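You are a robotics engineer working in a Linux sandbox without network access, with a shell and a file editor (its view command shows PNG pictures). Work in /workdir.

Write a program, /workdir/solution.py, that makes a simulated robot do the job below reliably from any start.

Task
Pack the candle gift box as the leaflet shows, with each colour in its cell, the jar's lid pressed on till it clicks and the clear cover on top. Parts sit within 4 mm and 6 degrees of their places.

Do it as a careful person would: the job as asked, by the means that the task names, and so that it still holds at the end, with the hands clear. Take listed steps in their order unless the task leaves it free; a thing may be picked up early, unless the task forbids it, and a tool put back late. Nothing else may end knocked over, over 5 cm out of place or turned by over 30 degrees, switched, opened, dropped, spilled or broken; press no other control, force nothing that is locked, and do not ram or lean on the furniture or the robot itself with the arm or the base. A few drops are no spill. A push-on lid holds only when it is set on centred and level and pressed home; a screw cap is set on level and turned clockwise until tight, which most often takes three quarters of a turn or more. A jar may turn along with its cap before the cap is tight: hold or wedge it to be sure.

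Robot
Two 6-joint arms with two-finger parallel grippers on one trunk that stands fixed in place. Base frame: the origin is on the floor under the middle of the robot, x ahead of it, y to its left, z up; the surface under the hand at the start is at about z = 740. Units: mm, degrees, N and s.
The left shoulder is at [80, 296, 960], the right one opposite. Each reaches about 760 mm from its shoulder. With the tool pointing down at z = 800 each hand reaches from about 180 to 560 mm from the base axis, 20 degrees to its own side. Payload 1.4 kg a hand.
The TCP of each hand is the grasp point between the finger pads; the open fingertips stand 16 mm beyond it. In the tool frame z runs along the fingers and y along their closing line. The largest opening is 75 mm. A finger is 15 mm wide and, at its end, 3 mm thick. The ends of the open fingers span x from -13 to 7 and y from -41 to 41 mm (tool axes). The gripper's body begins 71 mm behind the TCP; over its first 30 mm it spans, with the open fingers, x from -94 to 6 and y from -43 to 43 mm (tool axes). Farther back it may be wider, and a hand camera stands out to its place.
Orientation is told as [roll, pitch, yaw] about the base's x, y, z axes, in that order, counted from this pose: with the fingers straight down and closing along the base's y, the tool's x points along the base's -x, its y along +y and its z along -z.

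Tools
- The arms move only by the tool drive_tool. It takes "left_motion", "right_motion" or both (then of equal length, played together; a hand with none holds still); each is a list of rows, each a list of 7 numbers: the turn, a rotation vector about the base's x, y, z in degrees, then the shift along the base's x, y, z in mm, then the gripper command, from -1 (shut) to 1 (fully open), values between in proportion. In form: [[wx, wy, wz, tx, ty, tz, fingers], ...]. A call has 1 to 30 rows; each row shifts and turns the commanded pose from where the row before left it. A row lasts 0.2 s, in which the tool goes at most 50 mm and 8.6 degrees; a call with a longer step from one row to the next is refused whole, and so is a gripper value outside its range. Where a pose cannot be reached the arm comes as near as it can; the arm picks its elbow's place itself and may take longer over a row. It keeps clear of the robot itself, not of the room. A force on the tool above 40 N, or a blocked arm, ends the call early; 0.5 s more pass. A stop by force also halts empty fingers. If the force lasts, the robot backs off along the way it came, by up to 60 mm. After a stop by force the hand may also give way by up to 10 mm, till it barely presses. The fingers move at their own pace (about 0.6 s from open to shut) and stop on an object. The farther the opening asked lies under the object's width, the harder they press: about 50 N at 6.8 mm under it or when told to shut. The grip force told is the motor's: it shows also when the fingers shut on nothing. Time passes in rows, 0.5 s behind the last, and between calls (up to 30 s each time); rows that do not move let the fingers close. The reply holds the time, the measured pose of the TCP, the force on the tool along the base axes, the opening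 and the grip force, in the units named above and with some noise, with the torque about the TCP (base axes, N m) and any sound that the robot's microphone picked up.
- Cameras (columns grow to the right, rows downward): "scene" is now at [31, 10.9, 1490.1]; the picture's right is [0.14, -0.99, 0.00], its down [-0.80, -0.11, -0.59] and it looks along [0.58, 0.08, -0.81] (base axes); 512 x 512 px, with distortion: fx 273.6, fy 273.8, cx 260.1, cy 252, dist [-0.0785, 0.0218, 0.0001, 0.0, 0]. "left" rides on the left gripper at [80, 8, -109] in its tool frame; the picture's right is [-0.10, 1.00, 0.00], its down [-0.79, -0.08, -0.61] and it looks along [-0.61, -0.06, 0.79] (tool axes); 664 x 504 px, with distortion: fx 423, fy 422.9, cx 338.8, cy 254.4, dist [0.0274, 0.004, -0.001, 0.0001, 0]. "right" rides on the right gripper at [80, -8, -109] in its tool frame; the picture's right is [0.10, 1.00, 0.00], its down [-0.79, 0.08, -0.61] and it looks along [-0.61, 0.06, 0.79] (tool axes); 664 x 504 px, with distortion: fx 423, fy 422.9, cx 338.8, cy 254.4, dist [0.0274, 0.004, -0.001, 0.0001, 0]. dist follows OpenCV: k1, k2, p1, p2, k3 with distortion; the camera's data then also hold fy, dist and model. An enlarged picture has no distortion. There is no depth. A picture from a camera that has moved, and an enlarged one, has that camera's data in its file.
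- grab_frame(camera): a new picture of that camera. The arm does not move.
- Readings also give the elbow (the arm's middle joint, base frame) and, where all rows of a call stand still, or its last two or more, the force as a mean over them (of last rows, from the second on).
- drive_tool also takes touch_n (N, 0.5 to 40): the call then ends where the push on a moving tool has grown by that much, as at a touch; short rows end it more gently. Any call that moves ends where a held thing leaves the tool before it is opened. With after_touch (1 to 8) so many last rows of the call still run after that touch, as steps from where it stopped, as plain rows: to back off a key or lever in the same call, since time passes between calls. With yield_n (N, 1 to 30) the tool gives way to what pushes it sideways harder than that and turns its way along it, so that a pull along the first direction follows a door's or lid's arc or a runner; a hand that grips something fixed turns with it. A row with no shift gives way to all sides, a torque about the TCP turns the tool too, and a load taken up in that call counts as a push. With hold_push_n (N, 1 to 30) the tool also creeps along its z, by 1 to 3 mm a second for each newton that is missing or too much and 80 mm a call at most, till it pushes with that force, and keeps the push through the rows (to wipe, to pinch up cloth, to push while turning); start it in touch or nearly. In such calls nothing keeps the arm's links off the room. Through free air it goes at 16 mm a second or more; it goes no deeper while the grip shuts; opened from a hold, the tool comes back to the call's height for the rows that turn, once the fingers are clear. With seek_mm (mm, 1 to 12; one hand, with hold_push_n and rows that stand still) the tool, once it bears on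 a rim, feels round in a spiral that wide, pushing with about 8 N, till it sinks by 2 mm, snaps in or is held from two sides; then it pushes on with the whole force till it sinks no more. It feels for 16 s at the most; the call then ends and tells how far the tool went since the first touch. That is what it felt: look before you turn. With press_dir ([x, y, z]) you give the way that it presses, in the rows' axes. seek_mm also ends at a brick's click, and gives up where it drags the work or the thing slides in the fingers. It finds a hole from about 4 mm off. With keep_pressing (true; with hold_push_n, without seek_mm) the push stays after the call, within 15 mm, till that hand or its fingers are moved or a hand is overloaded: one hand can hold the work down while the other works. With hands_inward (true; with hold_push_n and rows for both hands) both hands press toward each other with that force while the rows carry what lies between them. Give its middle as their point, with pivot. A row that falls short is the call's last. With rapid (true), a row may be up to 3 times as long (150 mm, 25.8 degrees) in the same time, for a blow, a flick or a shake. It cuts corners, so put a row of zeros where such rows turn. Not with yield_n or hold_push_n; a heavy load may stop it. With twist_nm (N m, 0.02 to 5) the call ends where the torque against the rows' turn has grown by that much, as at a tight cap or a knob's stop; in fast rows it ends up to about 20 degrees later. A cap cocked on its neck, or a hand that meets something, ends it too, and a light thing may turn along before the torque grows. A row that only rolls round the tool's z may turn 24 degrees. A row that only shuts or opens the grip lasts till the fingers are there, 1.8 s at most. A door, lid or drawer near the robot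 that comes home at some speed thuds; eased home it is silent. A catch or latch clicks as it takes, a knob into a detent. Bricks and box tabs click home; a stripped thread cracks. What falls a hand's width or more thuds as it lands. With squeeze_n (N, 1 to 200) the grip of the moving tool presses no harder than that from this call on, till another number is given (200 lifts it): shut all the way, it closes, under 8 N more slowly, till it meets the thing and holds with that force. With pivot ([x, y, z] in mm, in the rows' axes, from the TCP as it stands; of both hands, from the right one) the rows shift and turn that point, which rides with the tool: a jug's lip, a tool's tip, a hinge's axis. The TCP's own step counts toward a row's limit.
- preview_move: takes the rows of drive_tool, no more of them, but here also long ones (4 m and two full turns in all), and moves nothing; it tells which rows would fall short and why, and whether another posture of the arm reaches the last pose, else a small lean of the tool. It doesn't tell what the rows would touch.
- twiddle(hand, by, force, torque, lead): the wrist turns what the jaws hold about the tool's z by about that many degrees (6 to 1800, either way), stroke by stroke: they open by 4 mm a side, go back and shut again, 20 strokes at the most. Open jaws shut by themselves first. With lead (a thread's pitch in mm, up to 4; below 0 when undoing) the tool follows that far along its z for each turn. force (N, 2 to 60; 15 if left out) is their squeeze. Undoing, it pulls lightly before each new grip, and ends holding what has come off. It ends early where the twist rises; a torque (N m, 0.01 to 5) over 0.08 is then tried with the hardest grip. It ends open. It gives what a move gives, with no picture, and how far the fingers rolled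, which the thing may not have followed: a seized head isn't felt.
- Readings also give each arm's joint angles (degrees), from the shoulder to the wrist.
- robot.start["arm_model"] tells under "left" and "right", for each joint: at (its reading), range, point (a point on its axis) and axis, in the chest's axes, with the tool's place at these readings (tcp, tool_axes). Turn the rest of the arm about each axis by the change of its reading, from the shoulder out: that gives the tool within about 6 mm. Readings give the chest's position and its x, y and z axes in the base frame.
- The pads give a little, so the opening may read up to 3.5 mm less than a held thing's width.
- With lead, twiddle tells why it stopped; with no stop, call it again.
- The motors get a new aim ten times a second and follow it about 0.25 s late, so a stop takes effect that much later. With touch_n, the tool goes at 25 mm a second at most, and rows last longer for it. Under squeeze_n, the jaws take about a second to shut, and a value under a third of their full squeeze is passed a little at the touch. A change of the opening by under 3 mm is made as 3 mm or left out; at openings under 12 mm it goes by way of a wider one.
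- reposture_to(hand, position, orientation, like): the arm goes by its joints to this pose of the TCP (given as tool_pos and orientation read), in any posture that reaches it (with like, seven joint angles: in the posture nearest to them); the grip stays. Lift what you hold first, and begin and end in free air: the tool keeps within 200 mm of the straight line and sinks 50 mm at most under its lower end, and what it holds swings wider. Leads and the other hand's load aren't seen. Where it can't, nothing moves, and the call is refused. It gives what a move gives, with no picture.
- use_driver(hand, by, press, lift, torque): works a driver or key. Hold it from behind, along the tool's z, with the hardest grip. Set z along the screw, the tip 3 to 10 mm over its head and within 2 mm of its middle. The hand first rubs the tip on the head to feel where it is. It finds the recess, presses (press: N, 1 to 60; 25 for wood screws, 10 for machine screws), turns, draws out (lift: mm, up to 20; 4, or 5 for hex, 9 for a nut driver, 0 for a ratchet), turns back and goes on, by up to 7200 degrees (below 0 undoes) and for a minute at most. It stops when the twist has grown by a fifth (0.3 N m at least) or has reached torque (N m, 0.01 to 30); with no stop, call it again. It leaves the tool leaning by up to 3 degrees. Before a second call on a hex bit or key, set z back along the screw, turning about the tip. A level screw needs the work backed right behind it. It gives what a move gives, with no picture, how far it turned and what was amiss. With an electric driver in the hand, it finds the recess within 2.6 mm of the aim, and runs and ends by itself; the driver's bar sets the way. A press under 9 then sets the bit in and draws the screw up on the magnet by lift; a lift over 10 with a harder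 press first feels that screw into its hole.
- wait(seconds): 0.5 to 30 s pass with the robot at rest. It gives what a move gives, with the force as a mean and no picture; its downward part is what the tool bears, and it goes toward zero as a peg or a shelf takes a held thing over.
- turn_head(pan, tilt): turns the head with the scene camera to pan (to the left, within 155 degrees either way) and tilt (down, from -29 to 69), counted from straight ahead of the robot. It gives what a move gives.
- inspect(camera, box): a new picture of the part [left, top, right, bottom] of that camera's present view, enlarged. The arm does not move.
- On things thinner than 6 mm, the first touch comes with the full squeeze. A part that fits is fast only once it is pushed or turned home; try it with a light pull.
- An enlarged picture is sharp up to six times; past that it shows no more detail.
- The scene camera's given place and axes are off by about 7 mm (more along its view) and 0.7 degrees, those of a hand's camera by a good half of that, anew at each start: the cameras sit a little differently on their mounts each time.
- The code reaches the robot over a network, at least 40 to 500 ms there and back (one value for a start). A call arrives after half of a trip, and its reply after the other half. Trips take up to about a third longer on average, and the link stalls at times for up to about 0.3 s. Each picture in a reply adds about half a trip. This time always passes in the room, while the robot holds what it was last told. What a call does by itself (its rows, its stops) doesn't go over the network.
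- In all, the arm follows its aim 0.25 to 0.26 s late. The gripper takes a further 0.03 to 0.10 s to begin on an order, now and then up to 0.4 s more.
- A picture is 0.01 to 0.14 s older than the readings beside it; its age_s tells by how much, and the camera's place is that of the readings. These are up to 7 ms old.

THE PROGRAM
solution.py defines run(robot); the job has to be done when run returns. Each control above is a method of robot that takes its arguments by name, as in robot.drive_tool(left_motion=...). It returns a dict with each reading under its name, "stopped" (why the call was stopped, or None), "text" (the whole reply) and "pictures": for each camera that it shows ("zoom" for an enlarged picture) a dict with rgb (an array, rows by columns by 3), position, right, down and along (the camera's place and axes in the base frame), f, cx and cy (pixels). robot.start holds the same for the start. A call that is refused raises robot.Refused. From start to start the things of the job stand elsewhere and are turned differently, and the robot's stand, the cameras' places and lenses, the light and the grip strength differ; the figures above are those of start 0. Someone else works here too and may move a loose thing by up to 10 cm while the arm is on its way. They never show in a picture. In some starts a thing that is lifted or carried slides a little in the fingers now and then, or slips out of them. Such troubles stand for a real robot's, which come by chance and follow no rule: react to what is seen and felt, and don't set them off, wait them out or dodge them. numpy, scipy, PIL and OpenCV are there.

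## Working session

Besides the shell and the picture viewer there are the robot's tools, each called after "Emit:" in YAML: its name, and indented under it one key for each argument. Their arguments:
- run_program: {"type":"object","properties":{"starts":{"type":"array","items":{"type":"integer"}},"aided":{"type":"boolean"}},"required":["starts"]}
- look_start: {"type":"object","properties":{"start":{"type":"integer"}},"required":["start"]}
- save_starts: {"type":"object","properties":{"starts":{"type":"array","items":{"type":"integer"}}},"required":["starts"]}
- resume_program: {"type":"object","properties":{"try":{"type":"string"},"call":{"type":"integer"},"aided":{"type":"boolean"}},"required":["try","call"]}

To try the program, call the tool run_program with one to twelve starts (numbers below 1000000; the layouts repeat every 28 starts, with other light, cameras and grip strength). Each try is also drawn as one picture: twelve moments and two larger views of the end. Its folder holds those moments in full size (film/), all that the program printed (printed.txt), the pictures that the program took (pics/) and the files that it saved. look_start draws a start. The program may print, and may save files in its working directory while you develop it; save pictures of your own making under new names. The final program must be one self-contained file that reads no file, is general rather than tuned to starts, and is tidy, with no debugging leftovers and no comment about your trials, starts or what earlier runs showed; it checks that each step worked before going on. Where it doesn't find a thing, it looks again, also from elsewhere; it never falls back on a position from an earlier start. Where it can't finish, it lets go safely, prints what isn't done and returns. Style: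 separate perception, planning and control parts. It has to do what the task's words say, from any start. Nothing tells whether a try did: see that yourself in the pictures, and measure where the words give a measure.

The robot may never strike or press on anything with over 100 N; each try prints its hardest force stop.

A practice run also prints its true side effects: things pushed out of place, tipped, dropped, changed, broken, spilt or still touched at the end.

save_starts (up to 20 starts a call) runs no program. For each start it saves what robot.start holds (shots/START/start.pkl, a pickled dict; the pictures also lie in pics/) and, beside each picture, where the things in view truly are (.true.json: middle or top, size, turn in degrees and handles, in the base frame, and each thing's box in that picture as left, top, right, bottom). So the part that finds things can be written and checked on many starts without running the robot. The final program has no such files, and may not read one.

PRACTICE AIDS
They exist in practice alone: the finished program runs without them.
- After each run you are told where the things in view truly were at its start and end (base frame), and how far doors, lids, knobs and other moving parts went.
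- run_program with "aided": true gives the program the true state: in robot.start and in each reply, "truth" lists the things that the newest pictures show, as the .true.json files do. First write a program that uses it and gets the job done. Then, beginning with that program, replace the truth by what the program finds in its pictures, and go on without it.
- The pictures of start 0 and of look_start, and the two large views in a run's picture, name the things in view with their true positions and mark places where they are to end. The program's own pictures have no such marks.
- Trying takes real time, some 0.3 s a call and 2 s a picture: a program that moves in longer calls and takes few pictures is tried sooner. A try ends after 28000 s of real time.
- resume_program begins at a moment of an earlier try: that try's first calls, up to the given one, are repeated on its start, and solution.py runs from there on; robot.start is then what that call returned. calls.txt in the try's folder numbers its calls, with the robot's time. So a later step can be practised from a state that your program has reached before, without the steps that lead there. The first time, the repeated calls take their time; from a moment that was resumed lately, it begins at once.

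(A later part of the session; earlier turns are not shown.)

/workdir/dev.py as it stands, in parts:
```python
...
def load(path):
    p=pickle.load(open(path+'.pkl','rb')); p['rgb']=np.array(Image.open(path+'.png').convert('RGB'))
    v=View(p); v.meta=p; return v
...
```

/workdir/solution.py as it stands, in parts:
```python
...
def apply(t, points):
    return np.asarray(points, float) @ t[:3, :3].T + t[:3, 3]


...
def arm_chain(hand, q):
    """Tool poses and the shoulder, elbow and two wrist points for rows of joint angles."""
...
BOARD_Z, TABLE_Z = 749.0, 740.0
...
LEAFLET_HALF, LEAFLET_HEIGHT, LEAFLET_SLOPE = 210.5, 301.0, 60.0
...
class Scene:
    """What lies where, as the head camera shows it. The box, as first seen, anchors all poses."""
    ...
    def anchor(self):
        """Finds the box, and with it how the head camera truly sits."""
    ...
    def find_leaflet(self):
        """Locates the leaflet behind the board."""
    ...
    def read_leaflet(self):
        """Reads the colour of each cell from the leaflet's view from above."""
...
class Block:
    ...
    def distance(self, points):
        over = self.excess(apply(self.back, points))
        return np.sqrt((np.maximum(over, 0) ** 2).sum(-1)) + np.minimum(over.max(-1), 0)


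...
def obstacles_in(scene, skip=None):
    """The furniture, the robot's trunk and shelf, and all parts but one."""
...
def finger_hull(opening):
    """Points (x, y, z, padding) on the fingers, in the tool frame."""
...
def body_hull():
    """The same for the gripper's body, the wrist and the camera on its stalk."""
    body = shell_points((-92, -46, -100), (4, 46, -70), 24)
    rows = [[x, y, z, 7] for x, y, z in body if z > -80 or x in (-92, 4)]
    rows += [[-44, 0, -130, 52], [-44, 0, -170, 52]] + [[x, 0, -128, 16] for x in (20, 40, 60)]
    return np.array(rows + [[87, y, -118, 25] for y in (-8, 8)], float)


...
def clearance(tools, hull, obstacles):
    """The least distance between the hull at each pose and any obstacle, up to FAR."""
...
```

View /workdir/runs/040_start119/film.png

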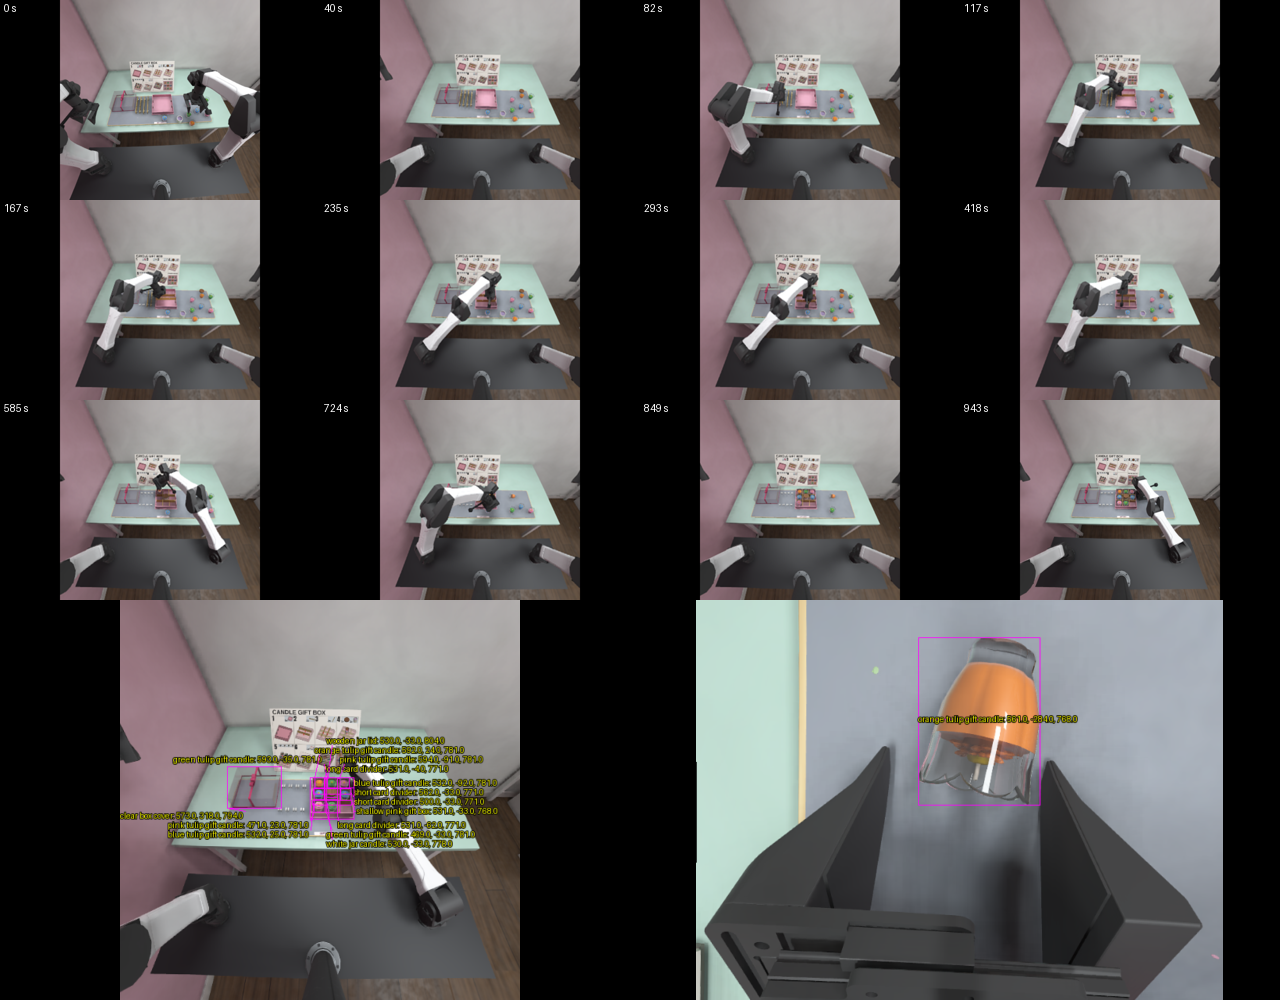

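```bash
cd /workdir; sed -n 1679,1830p solution.py; sed -n 2496,2678p solution.py
```

```text
class Planner:
    """Chooses hand, grasp and, where one pick is not enough, a spot to set a part down on the way."""

    def __init__(self, scene, trackers, part):
        self.scene, self.trackers, self.part = scene, trackers, part
        self.obstacles = obstacles_in(scene, part)
        self.grasps, self.extra = grasps_of(part)
        self.opening = GRIPS[part.kind].release + 2
        self.tables, self.least_room = {}, 1.0

    def costs(self, hand, place, rough=False):
        """What each grasp costs with the part at this place; rough costs leave the obstacles out."""
        key = hand, place.tobytes(), rough, len(self.grasps)
        if key in self.tables:
            return self.tables[key]
        tools = place @ self.grasps
        if rough:
            q, room = self.trackers[hand].solve(tools)
            above = tools.copy()
            above[..., 2, 3] += GRIPS[self.part.kind].hover
            room = np.minimum(room, self.trackers[hand].solve(above)[1] + 2)
            sideways = np.degrees(np.arcsin(np.abs(tools[..., 2, 1])))
            cost = 30 * np.exp(-np.maximum(room, 0) / 8) + 0.02 * np.abs(q[..., 5]) + 0.05 * np.abs(q[..., 4] - 90)
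            unfit = (room < self.least_room + 2) | (tools[..., 2, 2] > -0.45) | (sideways > 20)
            cost = cost + 0.5 * sideways + self.extra[:, None] + NEVER * unfit
            cost += FAILED_BEFORE * sum(alike(tools, leg.pick) for leg in self.part.failed_legs if leg.hand == hand)
        else:
            cost = self.costs(hand, place, True).copy()
            able = cost < NEVER
            fingers = clearance(tools[able], finger_hull(self.opening), self.obstacles)
            body = clearance(tools[able], body_hull(), self.obstacles + solids_of(self.part, place))
            cost[able] += 25 * np.exp(-np.maximum(fingers, 0) / 3) + 25 * np.exp(-np.maximum(body, 0) / 7)
            cost[able] += NEVER * (np.minimum(fingers, body) < self.least_room)
        self.tables[key] = cost
        return cost

    def leg(self, start, end, rough=False, lobes=False, turn=True):
        """The cheapest single pick that takes the part from one pose to another, or to its like."""
        spin = pose(axis_rot(2, phase_of(self.part, start)))
        count = self.grasps.shape[1]
        apart = np.subtract.outer(np.arange(count), np.arange(count))
        pairing = 60.0 * lobes * (apart % 6 != 0) + NEVER * (not turn) * (apart != 0)
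        best = None
        for hand in self.trackers:
            if self.costs(hand, start @ spin, True).min() + self.costs(hand, end @ spin, True).min() > NEVER:
                continue
            picks, drops = self.costs(hand, start @ spin, rough), self.costs(hand, end @ spin, rough)
            total = picks[:, :, None] + drops[:, None] + pairing
            v, i, j = np.unravel_index(total.argmin(), total.shape)
            if total[v, i, j] < (best.cost if best else NEVER):
                pick = start @ spin @ self.grasps[v, i]
                best = Leg(total[v, i, j], hand, self.part, pick, end @ spin @ self.grasps[v, j] @ inv(pick) @ start)
        return best

    def holding(self, held):
        """Plans from now on with the one grasp that the hand has, at each turn of the part about its axis."""
        self.grasps, self.extra, self.tables = (turns_of(self.part) @ inv(held))[None], np.zeros(1), {}
        self.least_room = -2.5

    def allows(self, held, place):
        self.holding(held)
        return all(self.costs(hand, place)[0, 0] < NEVER for hand in self.trackers)

    def put_down(self, hand, held, places):
        """The best pose at any of these places for a part that is already in the hand, or None."""
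        self.holding(held)
        options = [(cost, place @ turn) for place in places
                   for cost, turn in zip(self.costs(hand, place)[0], turns_of(self.part))]
        cost, place = min(options, key=lambda option: option[0], default=(NEVER, None))
        return place if cost < NEVER else None

    def spots(self):
        """Free places on the board where the part can stand."""
        if self.part.kind in CARDS:
            return []
        if self.part.kind == "cover":
            places = [pose(axis_rot(2, yaw), (x, y, 0))
                      for x in (-30, 20) for y in (-300, -250, 325) for yaw in range(0, 180, 30)]
        else:
            places = [pose(None, (x, y, 0)) for x in (-112, -60, 0, 60) for y in range(-390, 400, 30)]
        places = np.array([self.scene.board @ place for place in places])
        hull = np.array([[*point, 0] for point in skin_of(self.part)])
        above = [o for o in self.obstacles if o.middle[2] + o.extent[2] > BOARD_Z + 1]
        free = clearance(places, hull, above) > (8 if self.part.kind == "cover" else 16)
        held_up = [min(self.scene.board_depth(p)[0] for p in apply(place, self.part.corners())) > 0 for place in places]
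        return list(places[free & held_up])

    def lying_spots(self, lying):
        """Free places at which a tulip can lie as at that pose, with any heading."""
        height = lying[2, 3] - self.scene.ground(apply(lying, UP * self.part.size[2] / 2)) + BOARD_Z
        return [pose(turn, [*(spot[:2, 3] - turn[:2, 2] * self.part.size[2] / 2), height])
                for spot in self.spots()[::3] for turn in axis_rot(2, np.arange(0, 360, 30)) @ lying[:3, :3]]

    def by_way_of(self, spots, cost_on, turn=True, count=10):
        """The best first leg to one of the spots; cost_on(spot, rough) is the cost from there on."""
        def trip(spot, rough):
            first = self.leg(self.part.pose, spot, rough, turn=turn)
            if first is None:
                return Leg(NEVER, *[None] * 4)
            way = 0.015 * norm((spot - self.part.pose)[:3, 3]) + 0.05 * max(0, -SIDE[first.hand] * spot[1, 3])
            return first._replace(cost=first.cost + EXTRA_LEG + cost_on(spot, rough) + way)

        best = None
        for tried, (bound, i) in enumerate(sorted((trip(spot, True).cost, i) for i, spot in enumerate(spots))):
            if bound >= (best.cost if best else NEVER) or tried >= (count if best else 6 * count):
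                break
            leg = trip(spots[i], False)
            best = leg if leg.cost < (best.cost if best else NEVER) else best
        return best

    def towards(self, goal):
        """The next leg on the part's way to its goal, or None."""
        def cost_of(leg):
            return leg.cost if leg else NEVER

        part = self.part
        if tilt_of(part.pose) > 45:
            return self.by_way_of(self.spots(), lambda spot, rough: 0.0) or self.turn_lying()
        direct = None
        if part.kind != "lid" or tilt_of(part.pose) < 3 and self.scene.board_depth(part.middle)[0] > 0:
            direct = self.leg(part.pose, goal, lobes=part.kind == "tulip")
        if direct and direct.cost < EXTRA_LEG + 25:
            return direct
        beyond_reach = part.kind == "cover" and min(self.costs(hand, part.pose).min() for hand in self.trackers) > NEVER
        first = self.askew() if beyond_reach else self
        detour = first.by_way_of(self.spots(), lambda spot, rough: min(cost_of(self.leg(spot, goal, rough)), 500))
        return min(direct, detour, key=cost_of)

    def askew(self):
        """A planner whose grasps take the cover's bow at a slant: they reach farther, but hold it less exactly."""
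        planner, skews = Planner(self.scene, self.trackers, self.part), np.array([15, -15, 30, -30, 42, -42, 54, -54])
        planner.grasps = np.vstack([pose(axis_rot(2, skew)) @ self.grasps for skew in skews])
        planner.extra = np.add.outer(0.3 * np.abs(skews), self.extra).ravel()
        return planner

    def turn_lying(self):
        """A leg that lays a toppled part down again with a heading from which it can be stood up."""
        upright, stands = Planner(self.scene, self.trackers, self.part), self.spots()[::9]
        self.grasps, self.extra = grasps_of(self.part, lying=True)

        def cost_on(spot, rough):
            legs = [upright.leg(spot, stand, rough) for stand in stands]
            return min([leg.cost for leg in legs if leg] + [NEVER])
        return self.by_way_of(self.lying_spots(self.part.pose), cost_on, turn=False)


# ---------------------------------------------------------------- planning: the leaflet's steps

Place = namedtuple("Place", "kind colour pose")
BOX_PULL, HARD_REACH = 44.0, 70.0
# How near its place a part has to be measured; this eases each time that it is set in anew.
NEAR, NEAR_AT_LAST = 2.7, 3.3
    def back_off(self):
        """Lifts the hand clear after a trouble."""
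        if not self.load and self.opening < 10:
            self.grip(GRIPS["long"].release, 200)
        if self.tool[2, 3] < BOARD_Z + 100:
            self.rise(BOARD_Z + 115 - self.tool[2, 3])
        self.check_hold()

    def give_up_load(self):
        """Brings the load down, upright if it can, at a free spot or where it came from, and opens the fingers."""
        load = self.load
        hull = hand_hull(self.opening, apply(load.held, skin_of(load.part)))
        obstacles, heights = obstacles_in(self.scene), np.arange(180, 0, -3.0)
        upright = list(axis_rot(2, np.arange(0, 360, 30)) @ load.held[:3, :3].T)
        spots = self.planner(load.part).spots() + [load.origin]
        for rot, spot in itertools.product(upright + [tool_rot(0, 15), tool_rot(0, 45)], spots):
            way = np.array([pose(rot, spot[:3, 3] + UP * height) for height in heights])
            if self.tracker.solve(way)[1].max() > 0:
                free = way[np.logical_and.accumulate(clearance(way, hull, obstacles) > 0)]
                if len(free) > 5 and self.tracker.solve(free[[-6, -1]])[1].min() > 0:
                    self.travel_to(free[-6])
                    self.push(shifted(free[-1], -3 * UP), -UP, 3, 6)
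                    return self.let_go(self.tool @ load.held)


# ---------------------------------------------------------------- the job

HEAD_POSES = [(0, 55), (0, 49), (10, 58), (-10, 58)]
# How many moves in a row may pass without a further place being filled.
PATIENCE = 16


class Job:
    """Surveys the table, makes one move, and surveys it again, till every place is filled."""

    def __init__(self, robot):
        self.robot, self.scene = robot, Scene(robot)
        self.arms = {hand: Worker(robot, hand, self.scene) for hand in HANDS}
        self.trackers = {hand: arm.tracker for hand, arm in self.arms.items()}
        self.setbacks = (Trouble, NotFound, robot.Refused)

    def look_round(self, wider=False):
        for arm in self.arms.values():
            arm.park()
        self.scene.survey(wider)

    def look_closer(self):
        """Searches for missing parts from above, with the hands' cameras."""
        self.scene.views = [view for arm in self.arms.values() for view in arm.overlook()]
        self.scene.search()

    def find_furniture(self):
        for pan, tilt in HEAD_POSES:
            self.robot.turn_head(pan=pan, tilt=tilt)
            try:
                self.scene.anchor()
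                self.scene.find_leaflet()
                return self.scene.read_leaflet()
            except NotFound:
                if (pan, tilt) == HEAD_POSES[-1]:
                    raise

    def prepare(self):
        for arm in self.arms.values():
            arm.reset_aim()
            arm.park()
        self.find_furniture()
        self.look_round()

    def carry(self, leg, goal):
        """Carries out a leg; plans it anew if the part, seen from close by, lies otherwise than thought."""
        arm, part = self.arms[leg.hand], leg.part
        for _ in range(3):
            grasp = inv(part.pose) @ leg.pick
            if arm.approach(leg):
                break
            leg = arm.planner(part).towards(goal)
            if leg is None:
                raise Trouble("there is no grasp on the %s" % part.name)
        else:
            raise Trouble("the %s cannot be measured" % part.name)
        arm.pick(part, grasp, leg.drop)
        if arm.load.askew:
            arm.measure_load(False)
            self.put_down(arm)
        else:
            arm.place()

    def try_leg(self, leg, goal):
        """Carries out a leg; if it fails, notes its grasp, so that another is preferred next time."""
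        try:
            self.carry(leg, goal)
        except self.setbacks:
            leg.part.failed_legs.append(leg)
            raise

    def put_down(self, arm, at_goal=True):
        """Sets down what a hand still holds: at its goal if that may yet work, else on a free spot."""
        load, planner = arm.load, Planner(self.scene, self.trackers, arm.load.part)
        load.attempts += 1
        spots = [spot for spot in planner.spots() if all(norm((spot - at)[:3, 3]) > 40 for at in load.failed_at)]
        choices = [[arm.goal]] * (at_goal and load.attempts < 3) + [spots, [load.origin]]
        if tilt_of(load.origin) > 45:
            choices.append(planner.lying_spots(load.origin))
        for places in choices:
            place = planner.put_down(arm.hand, load.held, places)
            if place is not None:
                arm.aim_at(place)
                return arm.place()
        if load.part.kind in CARDS and at_goal:
            load.attempts = 1
            arm.level_card()
            return arm.place()
        raise Trouble("there is no place for the %s" % load.part.name)

    def advance(self):
        """Makes the next move."""
        for arm in self.arms.values():
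            if not arm.calibrated:
                arm.calibrate()
            if arm.load:
                return self.put_down(arm)
        leg = box_pull(self.scene, self.trackers)
        if leg:
            return self.try_leg(leg, leg.drop) if leg.part in self.scene.parts else self.arms[leg.hand].drag_box(leg)
        for look_again in (lambda: None, lambda: self.look_round(True), self.look_closer):
            look_again()
            if not self.places_left():
                return None
            leg, place = next_leg(self.scene, self.trackers)
            if leg:
                return self.try_leg(leg, place.pose)
        raise Trouble("the part for the next place cannot be found or reached")

    def attempt(self, action, *arguments):
        """Does the action, and gives the setback that it met, if any."""
        try:
            action(*arguments)
        except self.setbacks as setback:
            return setback
        return None

    def places_left(self):
        return [place for _, unfilled in unfinished_steps(self.scene) for place in unfilled]

    def work(self):
        """Packs the box, or raises the setback at which it gives up."""
        self.prepare()
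        fewest, in_vain, setback = math.inf, 0, None
        while self.places_left() or any(arm.load for arm in self.arms.values()):
            left = len(self.places_left())
            fewest, in_vain = min(fewest, left), 0 if left < fewest else in_vain + 1
            if in_vain > PATIENCE:
                raise setback or Trouble("the parts do not stay in their places")
            setback = self.attempt(self.advance)
            for arm in self.arms.values() if setback else ():
                self.attempt(arm.back_off)
            if self.attempt(self.look_round):
                self.look_round()

    def clear_hands(self):
        """Sets down whatever is still held and takes both hands away."""
        for arm in self.arms.values():
            self.attempt(arm.back_off)
            if arm.load and self.attempt(self.put_down, arm, False):
                self.attempt(arm.back_off)
            if arm.load:
                self.attempt(arm.give_up_load)
            self.attempt(arm.park)


def run(robot):
    """Does the job, leaves the hands clear and tells what, if anything, is not done."""
    job = Job(robot)
    setback = job.attempt(job.work)
    job.clear_hands()
    if setback is None:
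        print("The gift box is packed.")
    elif job.scene.scheme is None:
        print("Nothing is packed: %s." % setback)
    else:
        print("Stopped: %s." % setback)
        print("Not in place:", ", ".join(Part(kind, at, colour).name for kind, colour, at in job.places_left()))
```

```bash
cd /workdir; cat src/kin.py | sed -n 1,150p; python3 - <<'E'
from PIL import Image
im=Image.open('runs/040_start119/pics/610_scene.png').crop((220,120,420,320)).resize((900,900),Image.LANCZOS)
z=Image.open('runs/040_start119/pics/612_zoom.png').resize((900,900))
S=Image.new('RGB',(1800,900)); S.paste(im,(0,0)); S.paste(z,(900,0)); S.resize((1400,700)).save('/tmp/w.png')
E
```

```text
"""Packs the candle gift box as its leaflet shows: dividers, jar, lid, tulips by colour, clear cover.

Perception fits edge models of the box, the leaflet and the parts to the pictures (Scene, Load), and
learns from the box where each hand truly is (HandTracker). Planning chooses the next open place, the
hand, the grasp and a free way (next_leg, Planner, route). Control drives the soft joints (Arm) and
carries out one pick and place (Worker). Job surveys the table after every move, and goes on from what
it sees, until all parts are measured in their places.

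Units are mm, degrees and N; a pose is a 4 by 4 matrix in the base frame unless another is named.
"""
import contextlib
import copy
import itertools
import math
from collections import namedtuple

import numpy as np
import cv2
from scipy.spatial.transform import Rotation

# ---------------------------------------------------------------- geometry helpers

HANDS = ("left", "right")
SIDE = {"left": 1.0, "right": -1.0}
TOOL_DOWN = np.diag([-1.0, 1.0, -1.0])
UP = np.array([0.0, 0.0, 1.0])


def axis_rot(axis, degrees):
    """Rotation matrices about x (0), y (1) or z (2); takes a number or an array."""
    a = np.radians(np.asarray(degrees, float))
    i, j = (axis + 1) % 3, (axis + 2) % 3
    m = np.zeros(a.shape + (3, 3))
    m[..., axis, axis] = 1.0
    m[..., i, i] = m[..., j, j] = np.cos(a)
    m[..., j, i] = np.sin(a)
    m[..., i, j] = -np.sin(a)
    return m


def exp_rot(degrees):
    return cv2.Rodrigues(np.radians(np.asarray(degrees, float)))[0]


def log_rot(m):
    return Rotation.from_matrix(m).as_rotvec(degrees=True)


def turn_onto(a, b):
    """The least rotation that takes one direction to another."""
    axis = np.cross(a, b)
    return exp_rot(unit(axis) * math.degrees(math.atan2(norm(axis), np.dot(a, b))))


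def pose(rot=None, pos=(0.0, 0.0, 0.0)):
    t = np.eye(4)
    if rot is not None:
        t[:3, :3] = rot
    t[:3, 3] = pos
    return t


def inv(t):
    return pose(t[:3, :3].T, -t[:3, :3].T @ t[:3, 3])


def apply(t, points):
    return np.asarray(points, float) @ t[:3, :3].T + t[:3, 3]


def shifted(t, by):
    return pose(t[:3, :3], t[:3, 3] + by)


def nudged(t, six):
    """The pose turned about its own origin and shifted, both in the outer axes."""
    return pose(exp_rot(six[:3]) @ t[:3, :3], t[:3, 3] + six[3:6])


def gap(target, now):
    """Turn (degrees) and shift (mm) that lead from one pose to another."""
    return np.r_[log_rot(target[:3, :3] @ now[:3, :3].T), target[:3, 3] - now[:3, 3]]


def unit(v):
    v = np.asarray(v, float)
    return v / max(np.linalg.norm(v), 1e-9)


def norm(v):
    return float(np.linalg.norm(v))


def wrap(degrees, period=360.0):
    return (degrees + period / 2) % period - period / 2


def yaw_of(t):
    return math.degrees(math.atan2(t[1, 0], t[0, 0]))


def tilt_of(t):
    return math.degrees(math.acos(np.clip(t[2, 2], -1, 1)))


def told_pose(position, orientation):
    return pose(Rotation.from_euler("xyz", orientation, degrees=True).as_matrix() @ TOOL_DOWN, position)


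def tool_rot(yaw, lean=0.0, side=0.0):
    """Fingers down, turned by yaw, leaning away from the camera and to the side."""
    return axis_rot(2, yaw) @ axis_rot(0, side) @ axis_rot(1, -np.asarray(lean, float)) @ TOOL_DOWN


# ---------------------------------------------------------------- arm kinematics

SHOULDER_OFFSET, UPPER_ARM, FOREARM, FOREARM_BEND, WRIST_LINK = 20.0, 264.0, 252.25, 13.76, 74.0
TCP_FROM_WRIST = np.array([44.0, 0.0, 166.3])
JOINT_LOW = np.array([-148.0, -88.0, 18.0, -88.0, 2.0, -118.0])
JOINT_HIGH = np.array([173.0, 118.0, 175.0, 88.0, 178.0, 118.0])


def arm_root(hand):
    return np.array([60.0, 300.0 * SIDE[hand], 960.0])


def arm_chain(hand, q):
    """Tool poses and the shoulder, elbow and two wrist points for rows of joint angles."""
    q = np.asarray(q, float)
    s = SIDE[hand]
    swing = axis_rot(2, -s * q[..., 0])
    shoulder = arm_root(hand) + SHOULDER_OFFSET * swing[..., :, 0]
    elbow = shoulder + UPPER_ARM * (swing @ axis_rot(1, q[..., 1]))[..., :, 2]
    wrist = elbow + FOREARM * (swing @ axis_rot(1, q[..., 1] + q[..., 2] - FOREARM_BEND))[..., :, 2]
    link = swing @ axis_rot(1, q[..., 1] + q[..., 2] + q[..., 3])
    centre = wrist + WRIST_LINK * link[..., :, 2]
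    rot = link @ axis_rot(0, -s * (q[..., 4] - 90.0)) @ axis_rot(2, -s * q[..., 5])
    t = np.zeros(q.shape[:-1] + (4, 4))
    t[..., :3, :3] = rot
    t[..., :3, 3] = centre + rot @ TCP_FROM_WRIST
    t[..., 3, 3] = 1.0
    return t, np.stack([shoulder, elbow, wrist, centre], -2)


def forward(hand, q):
    return arm_chain(hand, q)[0]


def inverse(hand, t):
    """Joint angles for tool poses, and the room left to the arm's full stretch (below 0: too far)."""
```

View /tmp/w.png

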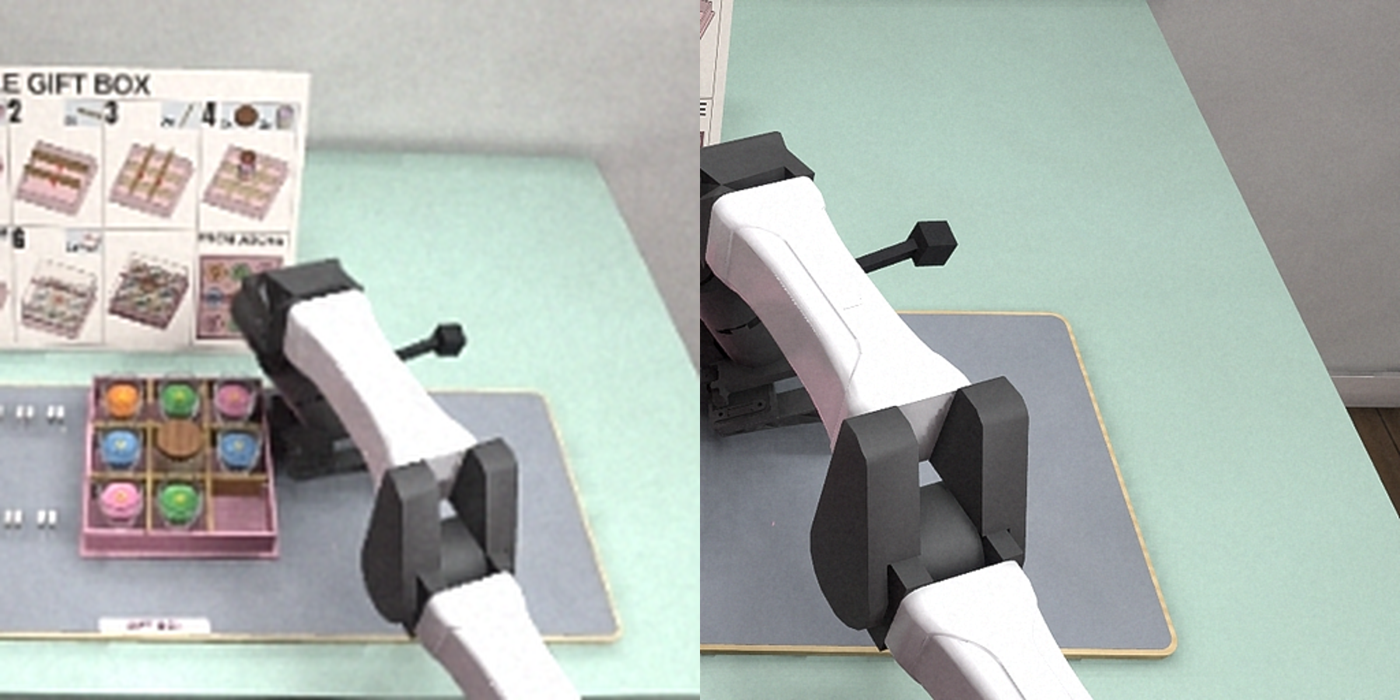

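```bash
cd /workdir; cat runs/040_start119/pics/611_right.json; echo; cat > /tmp/stop119.py <<'E'
import sys,json,glob,os; sys.path.insert(0,'/workdir')
import numpy as np
from PIL import Image
from solution import *
np.set_printoptions(precision=1,suppress=True,linewidth=160)
run='/workdir/runs/039_start119/pics/'
def pic(n):
    j=json.load(open(run+n+'.json')); j['rgb']=np.array(Image.open(run+n+'.png').convert('RGB')); return j
class R:
    names=['008_scene','009_zoom','010_zoom','011_zoom','012_zoom','013_zoom','014_zoom','015_zoom','017_zoom','018_zoom','019_zoom']
    def nxt(self,**k): n=self.names.pop(0); return {'pictures':{'zoom' if 'zoom' in n else 'scene':pic(n)}}
    grab_frame=inspect=nxt
sc=Scene(R()); sc.anchor(); sc.find_leaflet(); sc.read_leaflet()
print('leaflet',sc.leaflet,LEAFLET_HALF,LEAFLET_HEIGHT,sep='\n'); print('board',sc.board[:3,3],BOARD_Z,'box',sc.box[:3,3])
q=np.array([18.4,78.8,28.6,68.9,119.5,-66.5])
t,pts=arm_chain('right',q); print(t,pts,sep='\n')
obs=obstacles_in(sc)
for i,o in enumerate(obs[:9]):
    print(i,o.middle,'fingers',clearance(t,finger_hull(67),[o]),'body',clearance(t,body_hull(),[o]),'wrist pts',o.distance(pts))
print('lowest finger',apply(t,finger_hull(67)[:,:3])[:,2].min(),'body',(apply(t,body_hull()[:,:3])[:,2]-body_hull()[:,3]).min())
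E
python3 /tmp/stop119.py
```

```text
{"position": [565.1, -268.9, 912.9], "right": [-0.9866, -0.0474, -0.1567], "down": [-0.0732, 0.9839, 0.1631], "along": [0.1464, 0.1724, -0.9741], "f": 423.0, "cx": 338.8, "cy": 254.4, "fy": 422.9, "dist": [0.0274, 0.004, -0.001, 0.0001, 0], "model": "radial", "age_s": 0.038}
leaflet
[[  0.5   0.   -0.9 703.1]
 [ -0.    1.    0.   37.9]
 [  0.9  -0.    0.5 742.3]
 [  0.    0.    0.    1. ]]
210.5
301.0
board [495.5 -18.1 749. ] 749.0 box [530.3 -44.1 749. ]
[[  -0.2   -1.     0.2  596.1]
 [  -0.9    0.    -0.4 -245. ]
 [   0.4   -0.3   -0.9  795.7]
 [   0.     0.     0.     1. ]]
[[  79.  -293.7  960. ]
 [ 324.7 -211.9 1011.3]
 [ 563.6 -132.5  995.3]
 [ 568.1 -131.   921.4]]
0 [675.   0. 720.] fingers [30.7] body [40.] wrist pts [231.2 271.3 255.3 181.4]
1 [ -7.5   0.  750. ] fingers [40.] body [40.] wrist pts [193.7 264.6 479.7 484.1]
2 [ 35.   0. 851.] fingers [40.] body [40.] wrist pts [ 78.  201.6 409.6 400.1]
3 [495.5 -18.1 744.5] fingers [21.7] body [40.] wrist pts [337.7 263.  246.3 172.4]
4 [ 552.5  656.3 1094. ] fingers [40.] body [40.] wrist pts [929.9 845.6 763.7 762.1]
5 [787.8  35.7 862.5] fingers [40.] body [40.] wrist pts [660.8 454.3 238.9 198. ]
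6 [467.1 137.7 755.5] fingers [40.] body [40.] wrist pts [569.1 406.3 327.5 280.1]
7 [597.1 136.3 755.5] fingers [40.] body [40.] wrist pts [662.7 465.6 314.7 263. ]
8 [530.3 -44.1 751. ] fingers [40.] body [40.] wrist pts [433.7 287.3 242.3 168.4]
lowest finger 770.7278917326875 body 798.6455810515916
```

View /workdir/runs/040_start119/pics/611_right.png

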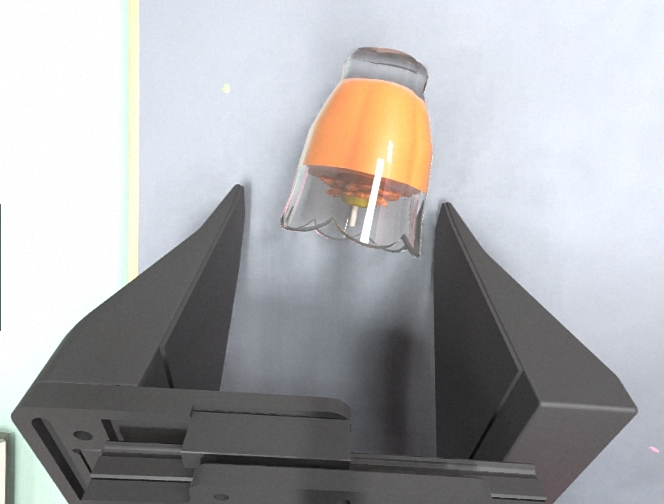

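```bash
cd /workdir; cat > solution.py <<'E'
def run(robot):
    for line in robot.start["text"].splitlines():
        if "grip_width" in line or not line.startswith(("left", "right", "chest", "head")):
            print(line)
E
```

```text
(no output)
```

Emit:
resume_program:
  try: "039_start114"
  call: 296

```text
start 114: the program ran to its end; ended at 501 s after 0 calls; force stops 0; side effects: none; picture: runs/041_start114/film.png
truly, at the start (base frame, mm): short card divider middle [483.0, 245.0, 766.0], turned 0.0 degrees; short card divider middle [483.0, 212.0, 766.0], turned 0.0 degrees; long card divider middle [483.0, 179.0, 766.0], turned 0.0 degrees; long card divider middle [483.0, 146.0, 766.0], turned 0.0 degrees; pink tulip gift candle middle [431.0, -330.0, 776.0], turned -10.0 degrees; pink tulip gift candle middle [457.0, -141.0, 776.0], turned -91.0 degrees; green tulip gift candle middle [352.0, -342.0, 776.0], turned 102.0 degrees; green tulip gift candle middle [427.0, -247.0, 776.0], turned -156.0 degrees; orange tulip gift candle middle [390.0, -466.0, 759.0], turned -170.0 degrees; orange tulip gift candle middle [319.0, -253.0, 776.0], turned 56.0 degrees; blue tulip gift candle middle [330.0, 25.0, 776.0], turned -115.0 degrees; blue tulip gift candle middle [518.0, -135.0, 776.0], turned -90.0 degrees; white jar candle middle [281.0, -70.0, 769.0], turned -126.0 degrees; clear box cover middle [408.0, 401.0, 794.0], turned 67.0 degrees; wooden jar lid middle [478.0, -411.0, 754.0], turned 153.0 degrees; shallow pink gift box middle [483.0, 15.0, 768.0], turned -90.0 degrees
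truly, at the end (base frame, mm): short card divider middle [451.0, 16.0, 771.0], turned -91.0 degrees; short card divider middle [513.0, 15.0, 771.0], turned -91.0 degrees; long card divider middle [481.0, -14.0, 771.0], turned 0.0 degrees; long card divider middle [482.0, 44.0, 771.0], turned 0.0 degrees; pink tulip gift candle middle [402.0, -353.0, 769.0], turned -49.0 degrees; pink tulip gift candle middle [457.0, -141.0, 776.0], turned -91.0 degrees; green tulip gift candle middle [542.0, 12.0, 781.0], turned 149.0 degrees; green tulip gift candle middle [427.0, -247.0, 776.0], turned -156.0 degrees; orange tulip gift candle middle [390.0, -466.0, 759.0], turned -170.0 degrees; orange tulip gift candle middle [542.0, 74.0, 781.0], turned 90.0 degrees; blue tulip gift candle middle [330.0, 25.0, 776.0], turned -115.0 degrees; blue tulip gift candle middle [518.0, -135.0, 776.0], turned -90.0 degrees; white jar candle middle [482.0, 14.0, 778.0], turned -98.0 degrees; clear box cover middle [408.0, 401.0, 794.0], turned 67.0 degrees; wooden jar lid middle [482.0, 14.0, 804.0], turned -81.0 degrees; shallow pink gift box middle [481.0, 15.0, 768.0], turned -90.0 degrees
clock: 501.1
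left_grip_width: 52.8
right_grip_width: 24.8
stopped in row 8 (right hand): the held thing left the tool; the commanded pose is now the measured one
```

Emit:
resume_program:
  try: "039_start114"
  call: 472

```text
start 114: the program ran to its end; ended at 814 s after 0 calls; force stops 0; side effects: giftset candle is still touched; picture: runs/042_start114/film.png
truly, at the start (base frame, mm): short card divider middle [483.0, 245.0, 766.0], turned 0.0 degrees; short card divider middle [483.0, 212.0, 766.0], turned 0.0 degrees; long card divider middle [483.0, 179.0, 766.0], turned 0.0 degrees; long card divider middle [483.0, 146.0, 766.0], turned 0.0 degrees; pink tulip gift candle middle [431.0, -330.0, 776.0], turned -10.0 degrees; pink tulip gift candle middle [457.0, -141.0, 776.0], turned -91.0 degrees; green tulip gift candle middle [352.0, -342.0, 776.0], turned 102.0 degrees; green tulip gift candle middle [427.0, -247.0, 776.0], turned -156.0 degrees; orange tulip gift candle middle [390.0, -466.0, 759.0], turned -170.0 degrees; orange tulip gift candle middle [319.0, -253.0, 776.0], turned 56.0 degrees; blue tulip gift candle middle [330.0, 25.0, 776.0], turned -115.0 degrees; blue tulip gift candle middle [518.0, -135.0, 776.0], turned -90.0 degrees; white jar candle middle [281.0, -70.0, 769.0], turned -126.0 degrees; clear box cover middle [408.0, 401.0, 794.0], turned 67.0 degrees; wooden jar lid middle [478.0, -411.0, 754.0], turned 153.0 degrees; shallow pink gift box middle [483.0, 15.0, 768.0], turned -90.0 degrees
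truly, at the end (base frame, mm): short card divider middle [451.0, 16.0, 771.0], turned -91.0 degrees; short card divider middle [513.0, 15.0, 771.0], turned -91.0 degrees; long card divider middle [481.0, -14.0, 771.0], turned 0.0 degrees; long card divider middle [482.0, 44.0, 771.0], turned 0.0 degrees; pink tulip gift candle middle [421.0, 76.0, 781.0], turned 88.0 degrees; pink tulip gift candle middle [542.0, -45.0, 781.0], turned -90.0 degrees; green tulip gift candle middle [542.0, 12.0, 781.0], turned 149.0 degrees; green tulip gift candle middle [421.0, 15.0, 781.0], turned -90.0 degrees; orange tulip gift candle middle [510.0, -347.0, 818.0], turned -46.0 degrees; orange tulip gift candle middle [542.0, 74.0, 781.0], turned 90.0 degrees; blue tulip gift candle middle [480.0, 73.0, 781.0], turned -91.0 degrees; blue tulip gift candle middle [482.0, -43.0, 781.0], turned -30.0 degrees; white jar candle middle [482.0, 14.0, 778.0], turned -98.0 degrees; clear box cover middle [408.0, 401.0, 794.0], turned 67.0 degrees; wooden jar lid middle [482.0, 14.0, 804.0], turned -81.0 degrees; shallow pink gift box middle [482.0, 15.0, 768.0], turned -90.0 degrees
clock: 814.2
left_grip_width: 52.8
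right_grip_width: 41.8
```

Emit:
resume_program:
  try: "039_start117"
  call: 537

```text
start 117: the program ran to its end; ended at 977 s after 0 calls; force stops 0; side effects: none; picture: runs/043_start117/film.png
truly, at the start (base frame, mm): short card divider middle [433.0, 295.0, 766.0], turned 0.0 degrees; short card divider middle [433.0, 262.0, 766.0], turned 0.0 degrees; long card divider middle [433.0, 229.0, 766.0], turned 0.0 degrees; long card divider middle [433.0, 196.0, 766.0], turned 0.0 degrees; pink tulip gift candle middle [256.0, 20.0, 776.0], turned -33.0 degrees; pink tulip gift candle middle [433.0, -251.0, 776.0], turned 87.0 degrees; green tulip gift candle middle [371.0, -77.0, 776.0], turned 167.0 degrees; green tulip gift candle middle [294.0, -404.0, 759.0], turned 7.0 degrees; orange tulip gift candle middle [469.0, -405.0, 759.0], turned -159.0 degrees; orange tulip gift candle middle [226.0, -112.0, 767.0], turned -14.0 degrees; blue tulip gift candle middle [319.0, -203.0, 776.0], turned -139.0 degrees; blue tulip gift candle middle [509.0, -284.0, 776.0], turned -69.0 degrees; white jar candle middle [460.0, -115.0, 773.0], turned -62.0 degrees; clear box cover middle [358.0, 432.0, 794.0], turned 169.0 degrees; wooden jar lid middle [229.0, -202.0, 749.0], turned 112.0 degrees; gift box board middle [398.0, 90.0, 751.0], turned -90.0 degrees
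truly, at the end (base frame, mm): short card divider middle [402.0, 65.0, 771.0], turned -90.0 degrees; short card divider middle [464.0, 65.0, 771.0], turned -90.0 degrees; long card divider middle [433.0, 36.0, 771.0], turned 0.0 degrees; long card divider middle [433.0, 95.0, 771.0], turned 0.0 degrees; pink tulip gift candle middle [372.0, 126.0, 781.0], turned 89.0 degrees; pink tulip gift candle middle [495.0, 8.0, 781.0], turned 150.0 degrees; green tulip gift candle middle [494.0, 67.0, 781.0], turned 150.0 degrees; green tulip gift candle middle [371.0, 69.0, 781.0], turned 146.0 degrees; orange tulip gift candle middle [371.0, 7.0, 781.0], turned 30.0 degrees; orange tulip gift candle middle [496.0, 123.0, 781.0], turned -144.0 degrees; blue tulip gift candle middle [433.0, 8.0, 781.0], turned -149.0 degrees; blue tulip gift candle middle [433.0, 123.0, 781.0], turned -29.0 degrees; white jar candle middle [432.0, 66.0, 778.0], turned -28.0 degrees; clear box cover middle [430.0, 349.0, 803.0], turned 147.0 degrees; wooden jar lid middle [432.0, 66.0, 804.0], turned 153.0 degrees; gift box board middle [398.0, 90.0, 751.0], turned -90.0 degrees
clock: 977.1
left_grip_width: 0.0
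right_grip_width: 52.8
stopped in row 7 (left hand): the held thing left the tool; the commanded pose is now the measured one
```

Emit:
resume_program:
  try: "039_start120"
  call: 466

```text
start 120: the program ran to its end; ended at 772 s after 0 calls; force stops 0; side effects: none; picture: runs/044_start120/film.png
truly, at the start (base frame, mm): short card divider middle [533.0, 295.0, 766.0], turned 0.0 degrees; short card divider middle [533.0, 262.0, 766.0], turned 0.0 degrees; long card divider middle [533.0, 229.0, 766.0], turned 0.0 degrees; long card divider middle [533.0, 196.0, 766.0], turned 0.0 degrees; pink tulip gift candle middle [565.0, -105.0, 776.0], turned -2.0 degrees; pink tulip gift candle middle [576.0, -336.0, 776.0], turned -61.0 degrees; green tulip gift candle middle [325.0, 16.0, 767.0], turned -171.0 degrees; green tulip gift candle middle [402.0, -345.0, 776.0], turned -62.0 degrees; orange tulip gift candle middle [580.0, -266.0, 776.0], turned 167.0 degrees; orange tulip gift candle middle [418.0, -240.0, 776.0], turned -149.0 degrees; blue tulip gift candle middle [494.0, -237.0, 776.0], turned 97.0 degrees; blue tulip gift candle middle [352.0, 88.0, 776.0], turned 150.0 degrees; white jar candle middle [488.0, -161.0, 773.0], turned -90.0 degrees; clear box cover middle [482.0, 501.0, 794.0], turned -115.0 degrees; wooden jar lid middle [493.0, -80.0, 757.0], turned 44.0 degrees
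truly, at the end (base frame, mm): short card divider middle [559.0, 67.0, 771.0], turned -90.0 degrees; short card divider middle [497.0, 67.0, 771.0], turned -90.0 degrees; long card divider middle [528.0, 38.0, 771.0], turned 0.0 degrees; long card divider middle [528.0, 97.0, 771.0], turned 0.0 degrees; pink tulip gift candle middle [589.0, 9.0, 781.0], turned 29.0 degrees; pink tulip gift candle middle [466.0, 126.0, 781.0], turned -28.0 degrees; green tulip gift candle middle [590.0, 67.0, 781.0], turned -150.0 degrees; green tulip gift candle middle [466.0, 67.0, 781.0], turned -29.0 degrees; orange tulip gift candle middle [461.0, 13.0, 781.0], turned -139.0 degrees; orange tulip gift candle middle [591.0, 126.0, 781.0], turned -151.0 degrees; blue tulip gift candle middle [529.0, 9.0, 781.0], turned 150.0 degrees; blue tulip gift candle middle [528.0, 125.0, 781.0], turned 150.0 degrees; white jar candle middle [527.0, 67.0, 778.0], turned -60.0 degrees; clear box cover middle [482.0, 501.0, 794.0], turned -115.0 degrees; wooden jar lid middle [527.0, 67.0, 804.0], turned 55.0 degrees; shallow pink gift box middle [528.0, 67.0, 768.0], turned -90.0 degrees
clock: 771.9
left_grip_width: 52.5
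right_grip_width: 28.9
stopped in row 8 (right hand): the held thing left the tool; the commanded pose is now the measured one
```

Emit:
resume_program:
  try: "039_start119"
  call: 597

```text
start 119: the program ran to its end; ended at 1024 s after 0 calls; force stops 3, the hardest at 40 N; side effects: giftset candle is still touched; picture: runs/045_start119/film.png
truly, at the start (base frame, mm): short card divider middle [533.0, 195.0, 766.0], turned 0.0 degrees; short card divider middle [533.0, 162.0, 766.0], turned 0.0 degrees; long card divider middle [533.0, 129.0, 766.0], turned 0.0 degrees; long card divider middle [533.0, 96.0, 766.0], turned 0.0 degrees; pink tulip gift candle middle [402.0, -408.0, 776.0], turned -2.0 degrees; pink tulip gift candle middle [509.0, -266.0, 776.0], turned -6.0 degrees; green tulip gift candle middle [407.0, -249.0, 776.0], turned 135.0 degrees; green tulip gift candle middle [547.0, -448.0, 776.0], turned 177.0 degrees; orange tulip gift candle middle [332.0, -262.0, 767.0], turned 160.0 degrees; blue tulip gift candle middle [440.0, -330.0, 776.0], turned 62.0 degrees; blue tulip gift candle middle [384.0, -46.0, 776.0], turned -52.0 degrees; white jar candle middle [369.0, -165.0, 773.0], turned -21.0 degrees; clear box cover middle [573.0, 318.0, 794.0], turned -179.0 degrees; shallow pink gift box middle [533.0, -35.0, 768.0], turned -90.0 degrees; gift box board middle [498.0, -10.0, 751.0], turned -90.0 degrees
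truly, at the end (base frame, mm): short card divider middle [500.0, -33.0, 771.0], turned -90.0 degrees; short card divider middle [562.0, -33.0, 771.0], turned -90.0 degrees; long card divider middle [531.0, -4.0, 771.0], turned 0.0 degrees; long card divider middle [531.0, -62.0, 771.0], turned 0.0 degrees; pink tulip gift candle middle [471.0, 23.0, 781.0], turned 90.0 degrees; pink tulip gift candle middle [594.0, -91.0, 781.0], turned 30.0 degrees; green tulip gift candle middle [469.0, -33.0, 781.0], turned 150.0 degrees; green tulip gift candle middle [593.0, -35.0, 781.0], turned -90.0 degrees; orange tulip gift candle middle [442.0, -300.0, 812.0], turned -160.0 degrees; orange tulip gift candle middle [592.0, 24.0, 781.0], turned -90.0 degrees; blue tulip gift candle middle [532.0, -92.0, 781.0], turned 90.0 degrees; blue tulip gift candle middle [532.0, 25.0, 781.0], turned -29.0 degrees; white jar candle middle [530.0, -33.0, 778.0], turned 9.0 degrees; clear box cover middle [573.0, 318.0, 794.0], turned -179.0 degrees; wooden jar lid middle [530.0, -33.0, 804.0], turned 4.0 degrees; shallow pink gift box middle [531.0, -33.0, 768.0], turned -90.0 degrees
clock: 1023.8
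left_grip_width: 52.8
right_grip_width: 41.4
stops so far: 3, the hardest at 40 N
```

Emit:
resume_program:
  try: "039_start116"
  call: 166

```text
start 116: the program ran to its end; ended at 287 s after 0 calls; force stops 0; side effects: none; picture: runs/046_start116/film.png
truly, at the start (base frame, mm): short card divider middle [433.0, 195.0, 766.0], turned 0.0 degrees; short card divider middle [433.0, 162.0, 766.0], turned 0.0 degrees; long card divider middle [433.0, 129.0, 766.0], turned 0.0 degrees; long card divider middle [433.0, 96.0, 766.0], turned 0.0 degrees; pink tulip gift candle middle [305.0, -333.0, 776.0], turned 77.0 degrees; pink tulip gift candle middle [532.0, -400.0, 776.0], turned 0.0 degrees; green tulip gift candle middle [288.0, -35.0, 776.0], turned -71.0 degrees; green tulip gift candle middle [253.0, -112.0, 776.0], turned 29.0 degrees; orange tulip gift candle middle [432.0, -422.0, 776.0], turned -136.0 degrees; orange tulip gift candle middle [352.0, -417.0, 776.0], turned 109.0 degrees; blue tulip gift candle middle [225.0, -331.0, 767.0], turned -102.0 degrees; blue tulip gift candle middle [434.0, -175.0, 776.0], turned 114.0 degrees; white jar candle middle [223.0, -230.0, 768.0], turned 127.0 degrees; clear box cover middle [361.0, 372.0, 794.0], turned 90.0 degrees; wooden jar lid middle [379.0, -264.0, 757.0], turned -82.0 degrees; gift box board middle [398.0, -10.0, 751.0], turned -90.0 degrees
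truly, at the end (base frame, mm): short card divider middle [464.0, -37.0, 771.0], turned -90.0 degrees; short card divider middle [402.0, -37.0, 771.0], turned -90.0 degrees; long card divider middle [432.0, -66.0, 771.0], turned 0.0 degrees; long card divider middle [433.0, -8.0, 771.0], turned 0.0 degrees; pink tulip gift candle middle [305.0, -333.0, 776.0], turned 77.0 degrees; pink tulip gift candle middle [532.0, -400.0, 776.0], turned 0.0 degrees; green tulip gift candle middle [288.0, -35.0, 776.0], turned -71.0 degrees; green tulip gift candle middle [253.0, -112.0, 776.0], turned 29.0 degrees; orange tulip gift candle middle [432.0, -422.0, 776.0], turned -136.0 degrees; orange tulip gift candle middle [352.0, -417.0, 776.0], turned 109.0 degrees; blue tulip gift candle middle [225.0, -331.0, 767.0], turned -102.0 degrees; blue tulip gift candle middle [434.0, -175.0, 776.0], turned 114.0 degrees; white jar candle middle [223.0, -230.0, 768.0], turned 127.0 degrees; clear box cover middle [361.0, 372.0, 794.0], turned 90.0 degrees; gift box board middle [398.0, -10.0, 751.0], turned -90.0 degrees; shallow pink gift box middle [432.0, -36.0, 768.0], turned -90.0 degrees
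clock: 287.2
left_grip_width: 62.6
right_grip_width: 75.1
```

```bash
cd /workdir; cp /tmp/final_039.py solution.py; cmp solution.py runs/039_start119/solution.py && echo restored
```

```text
restored
```

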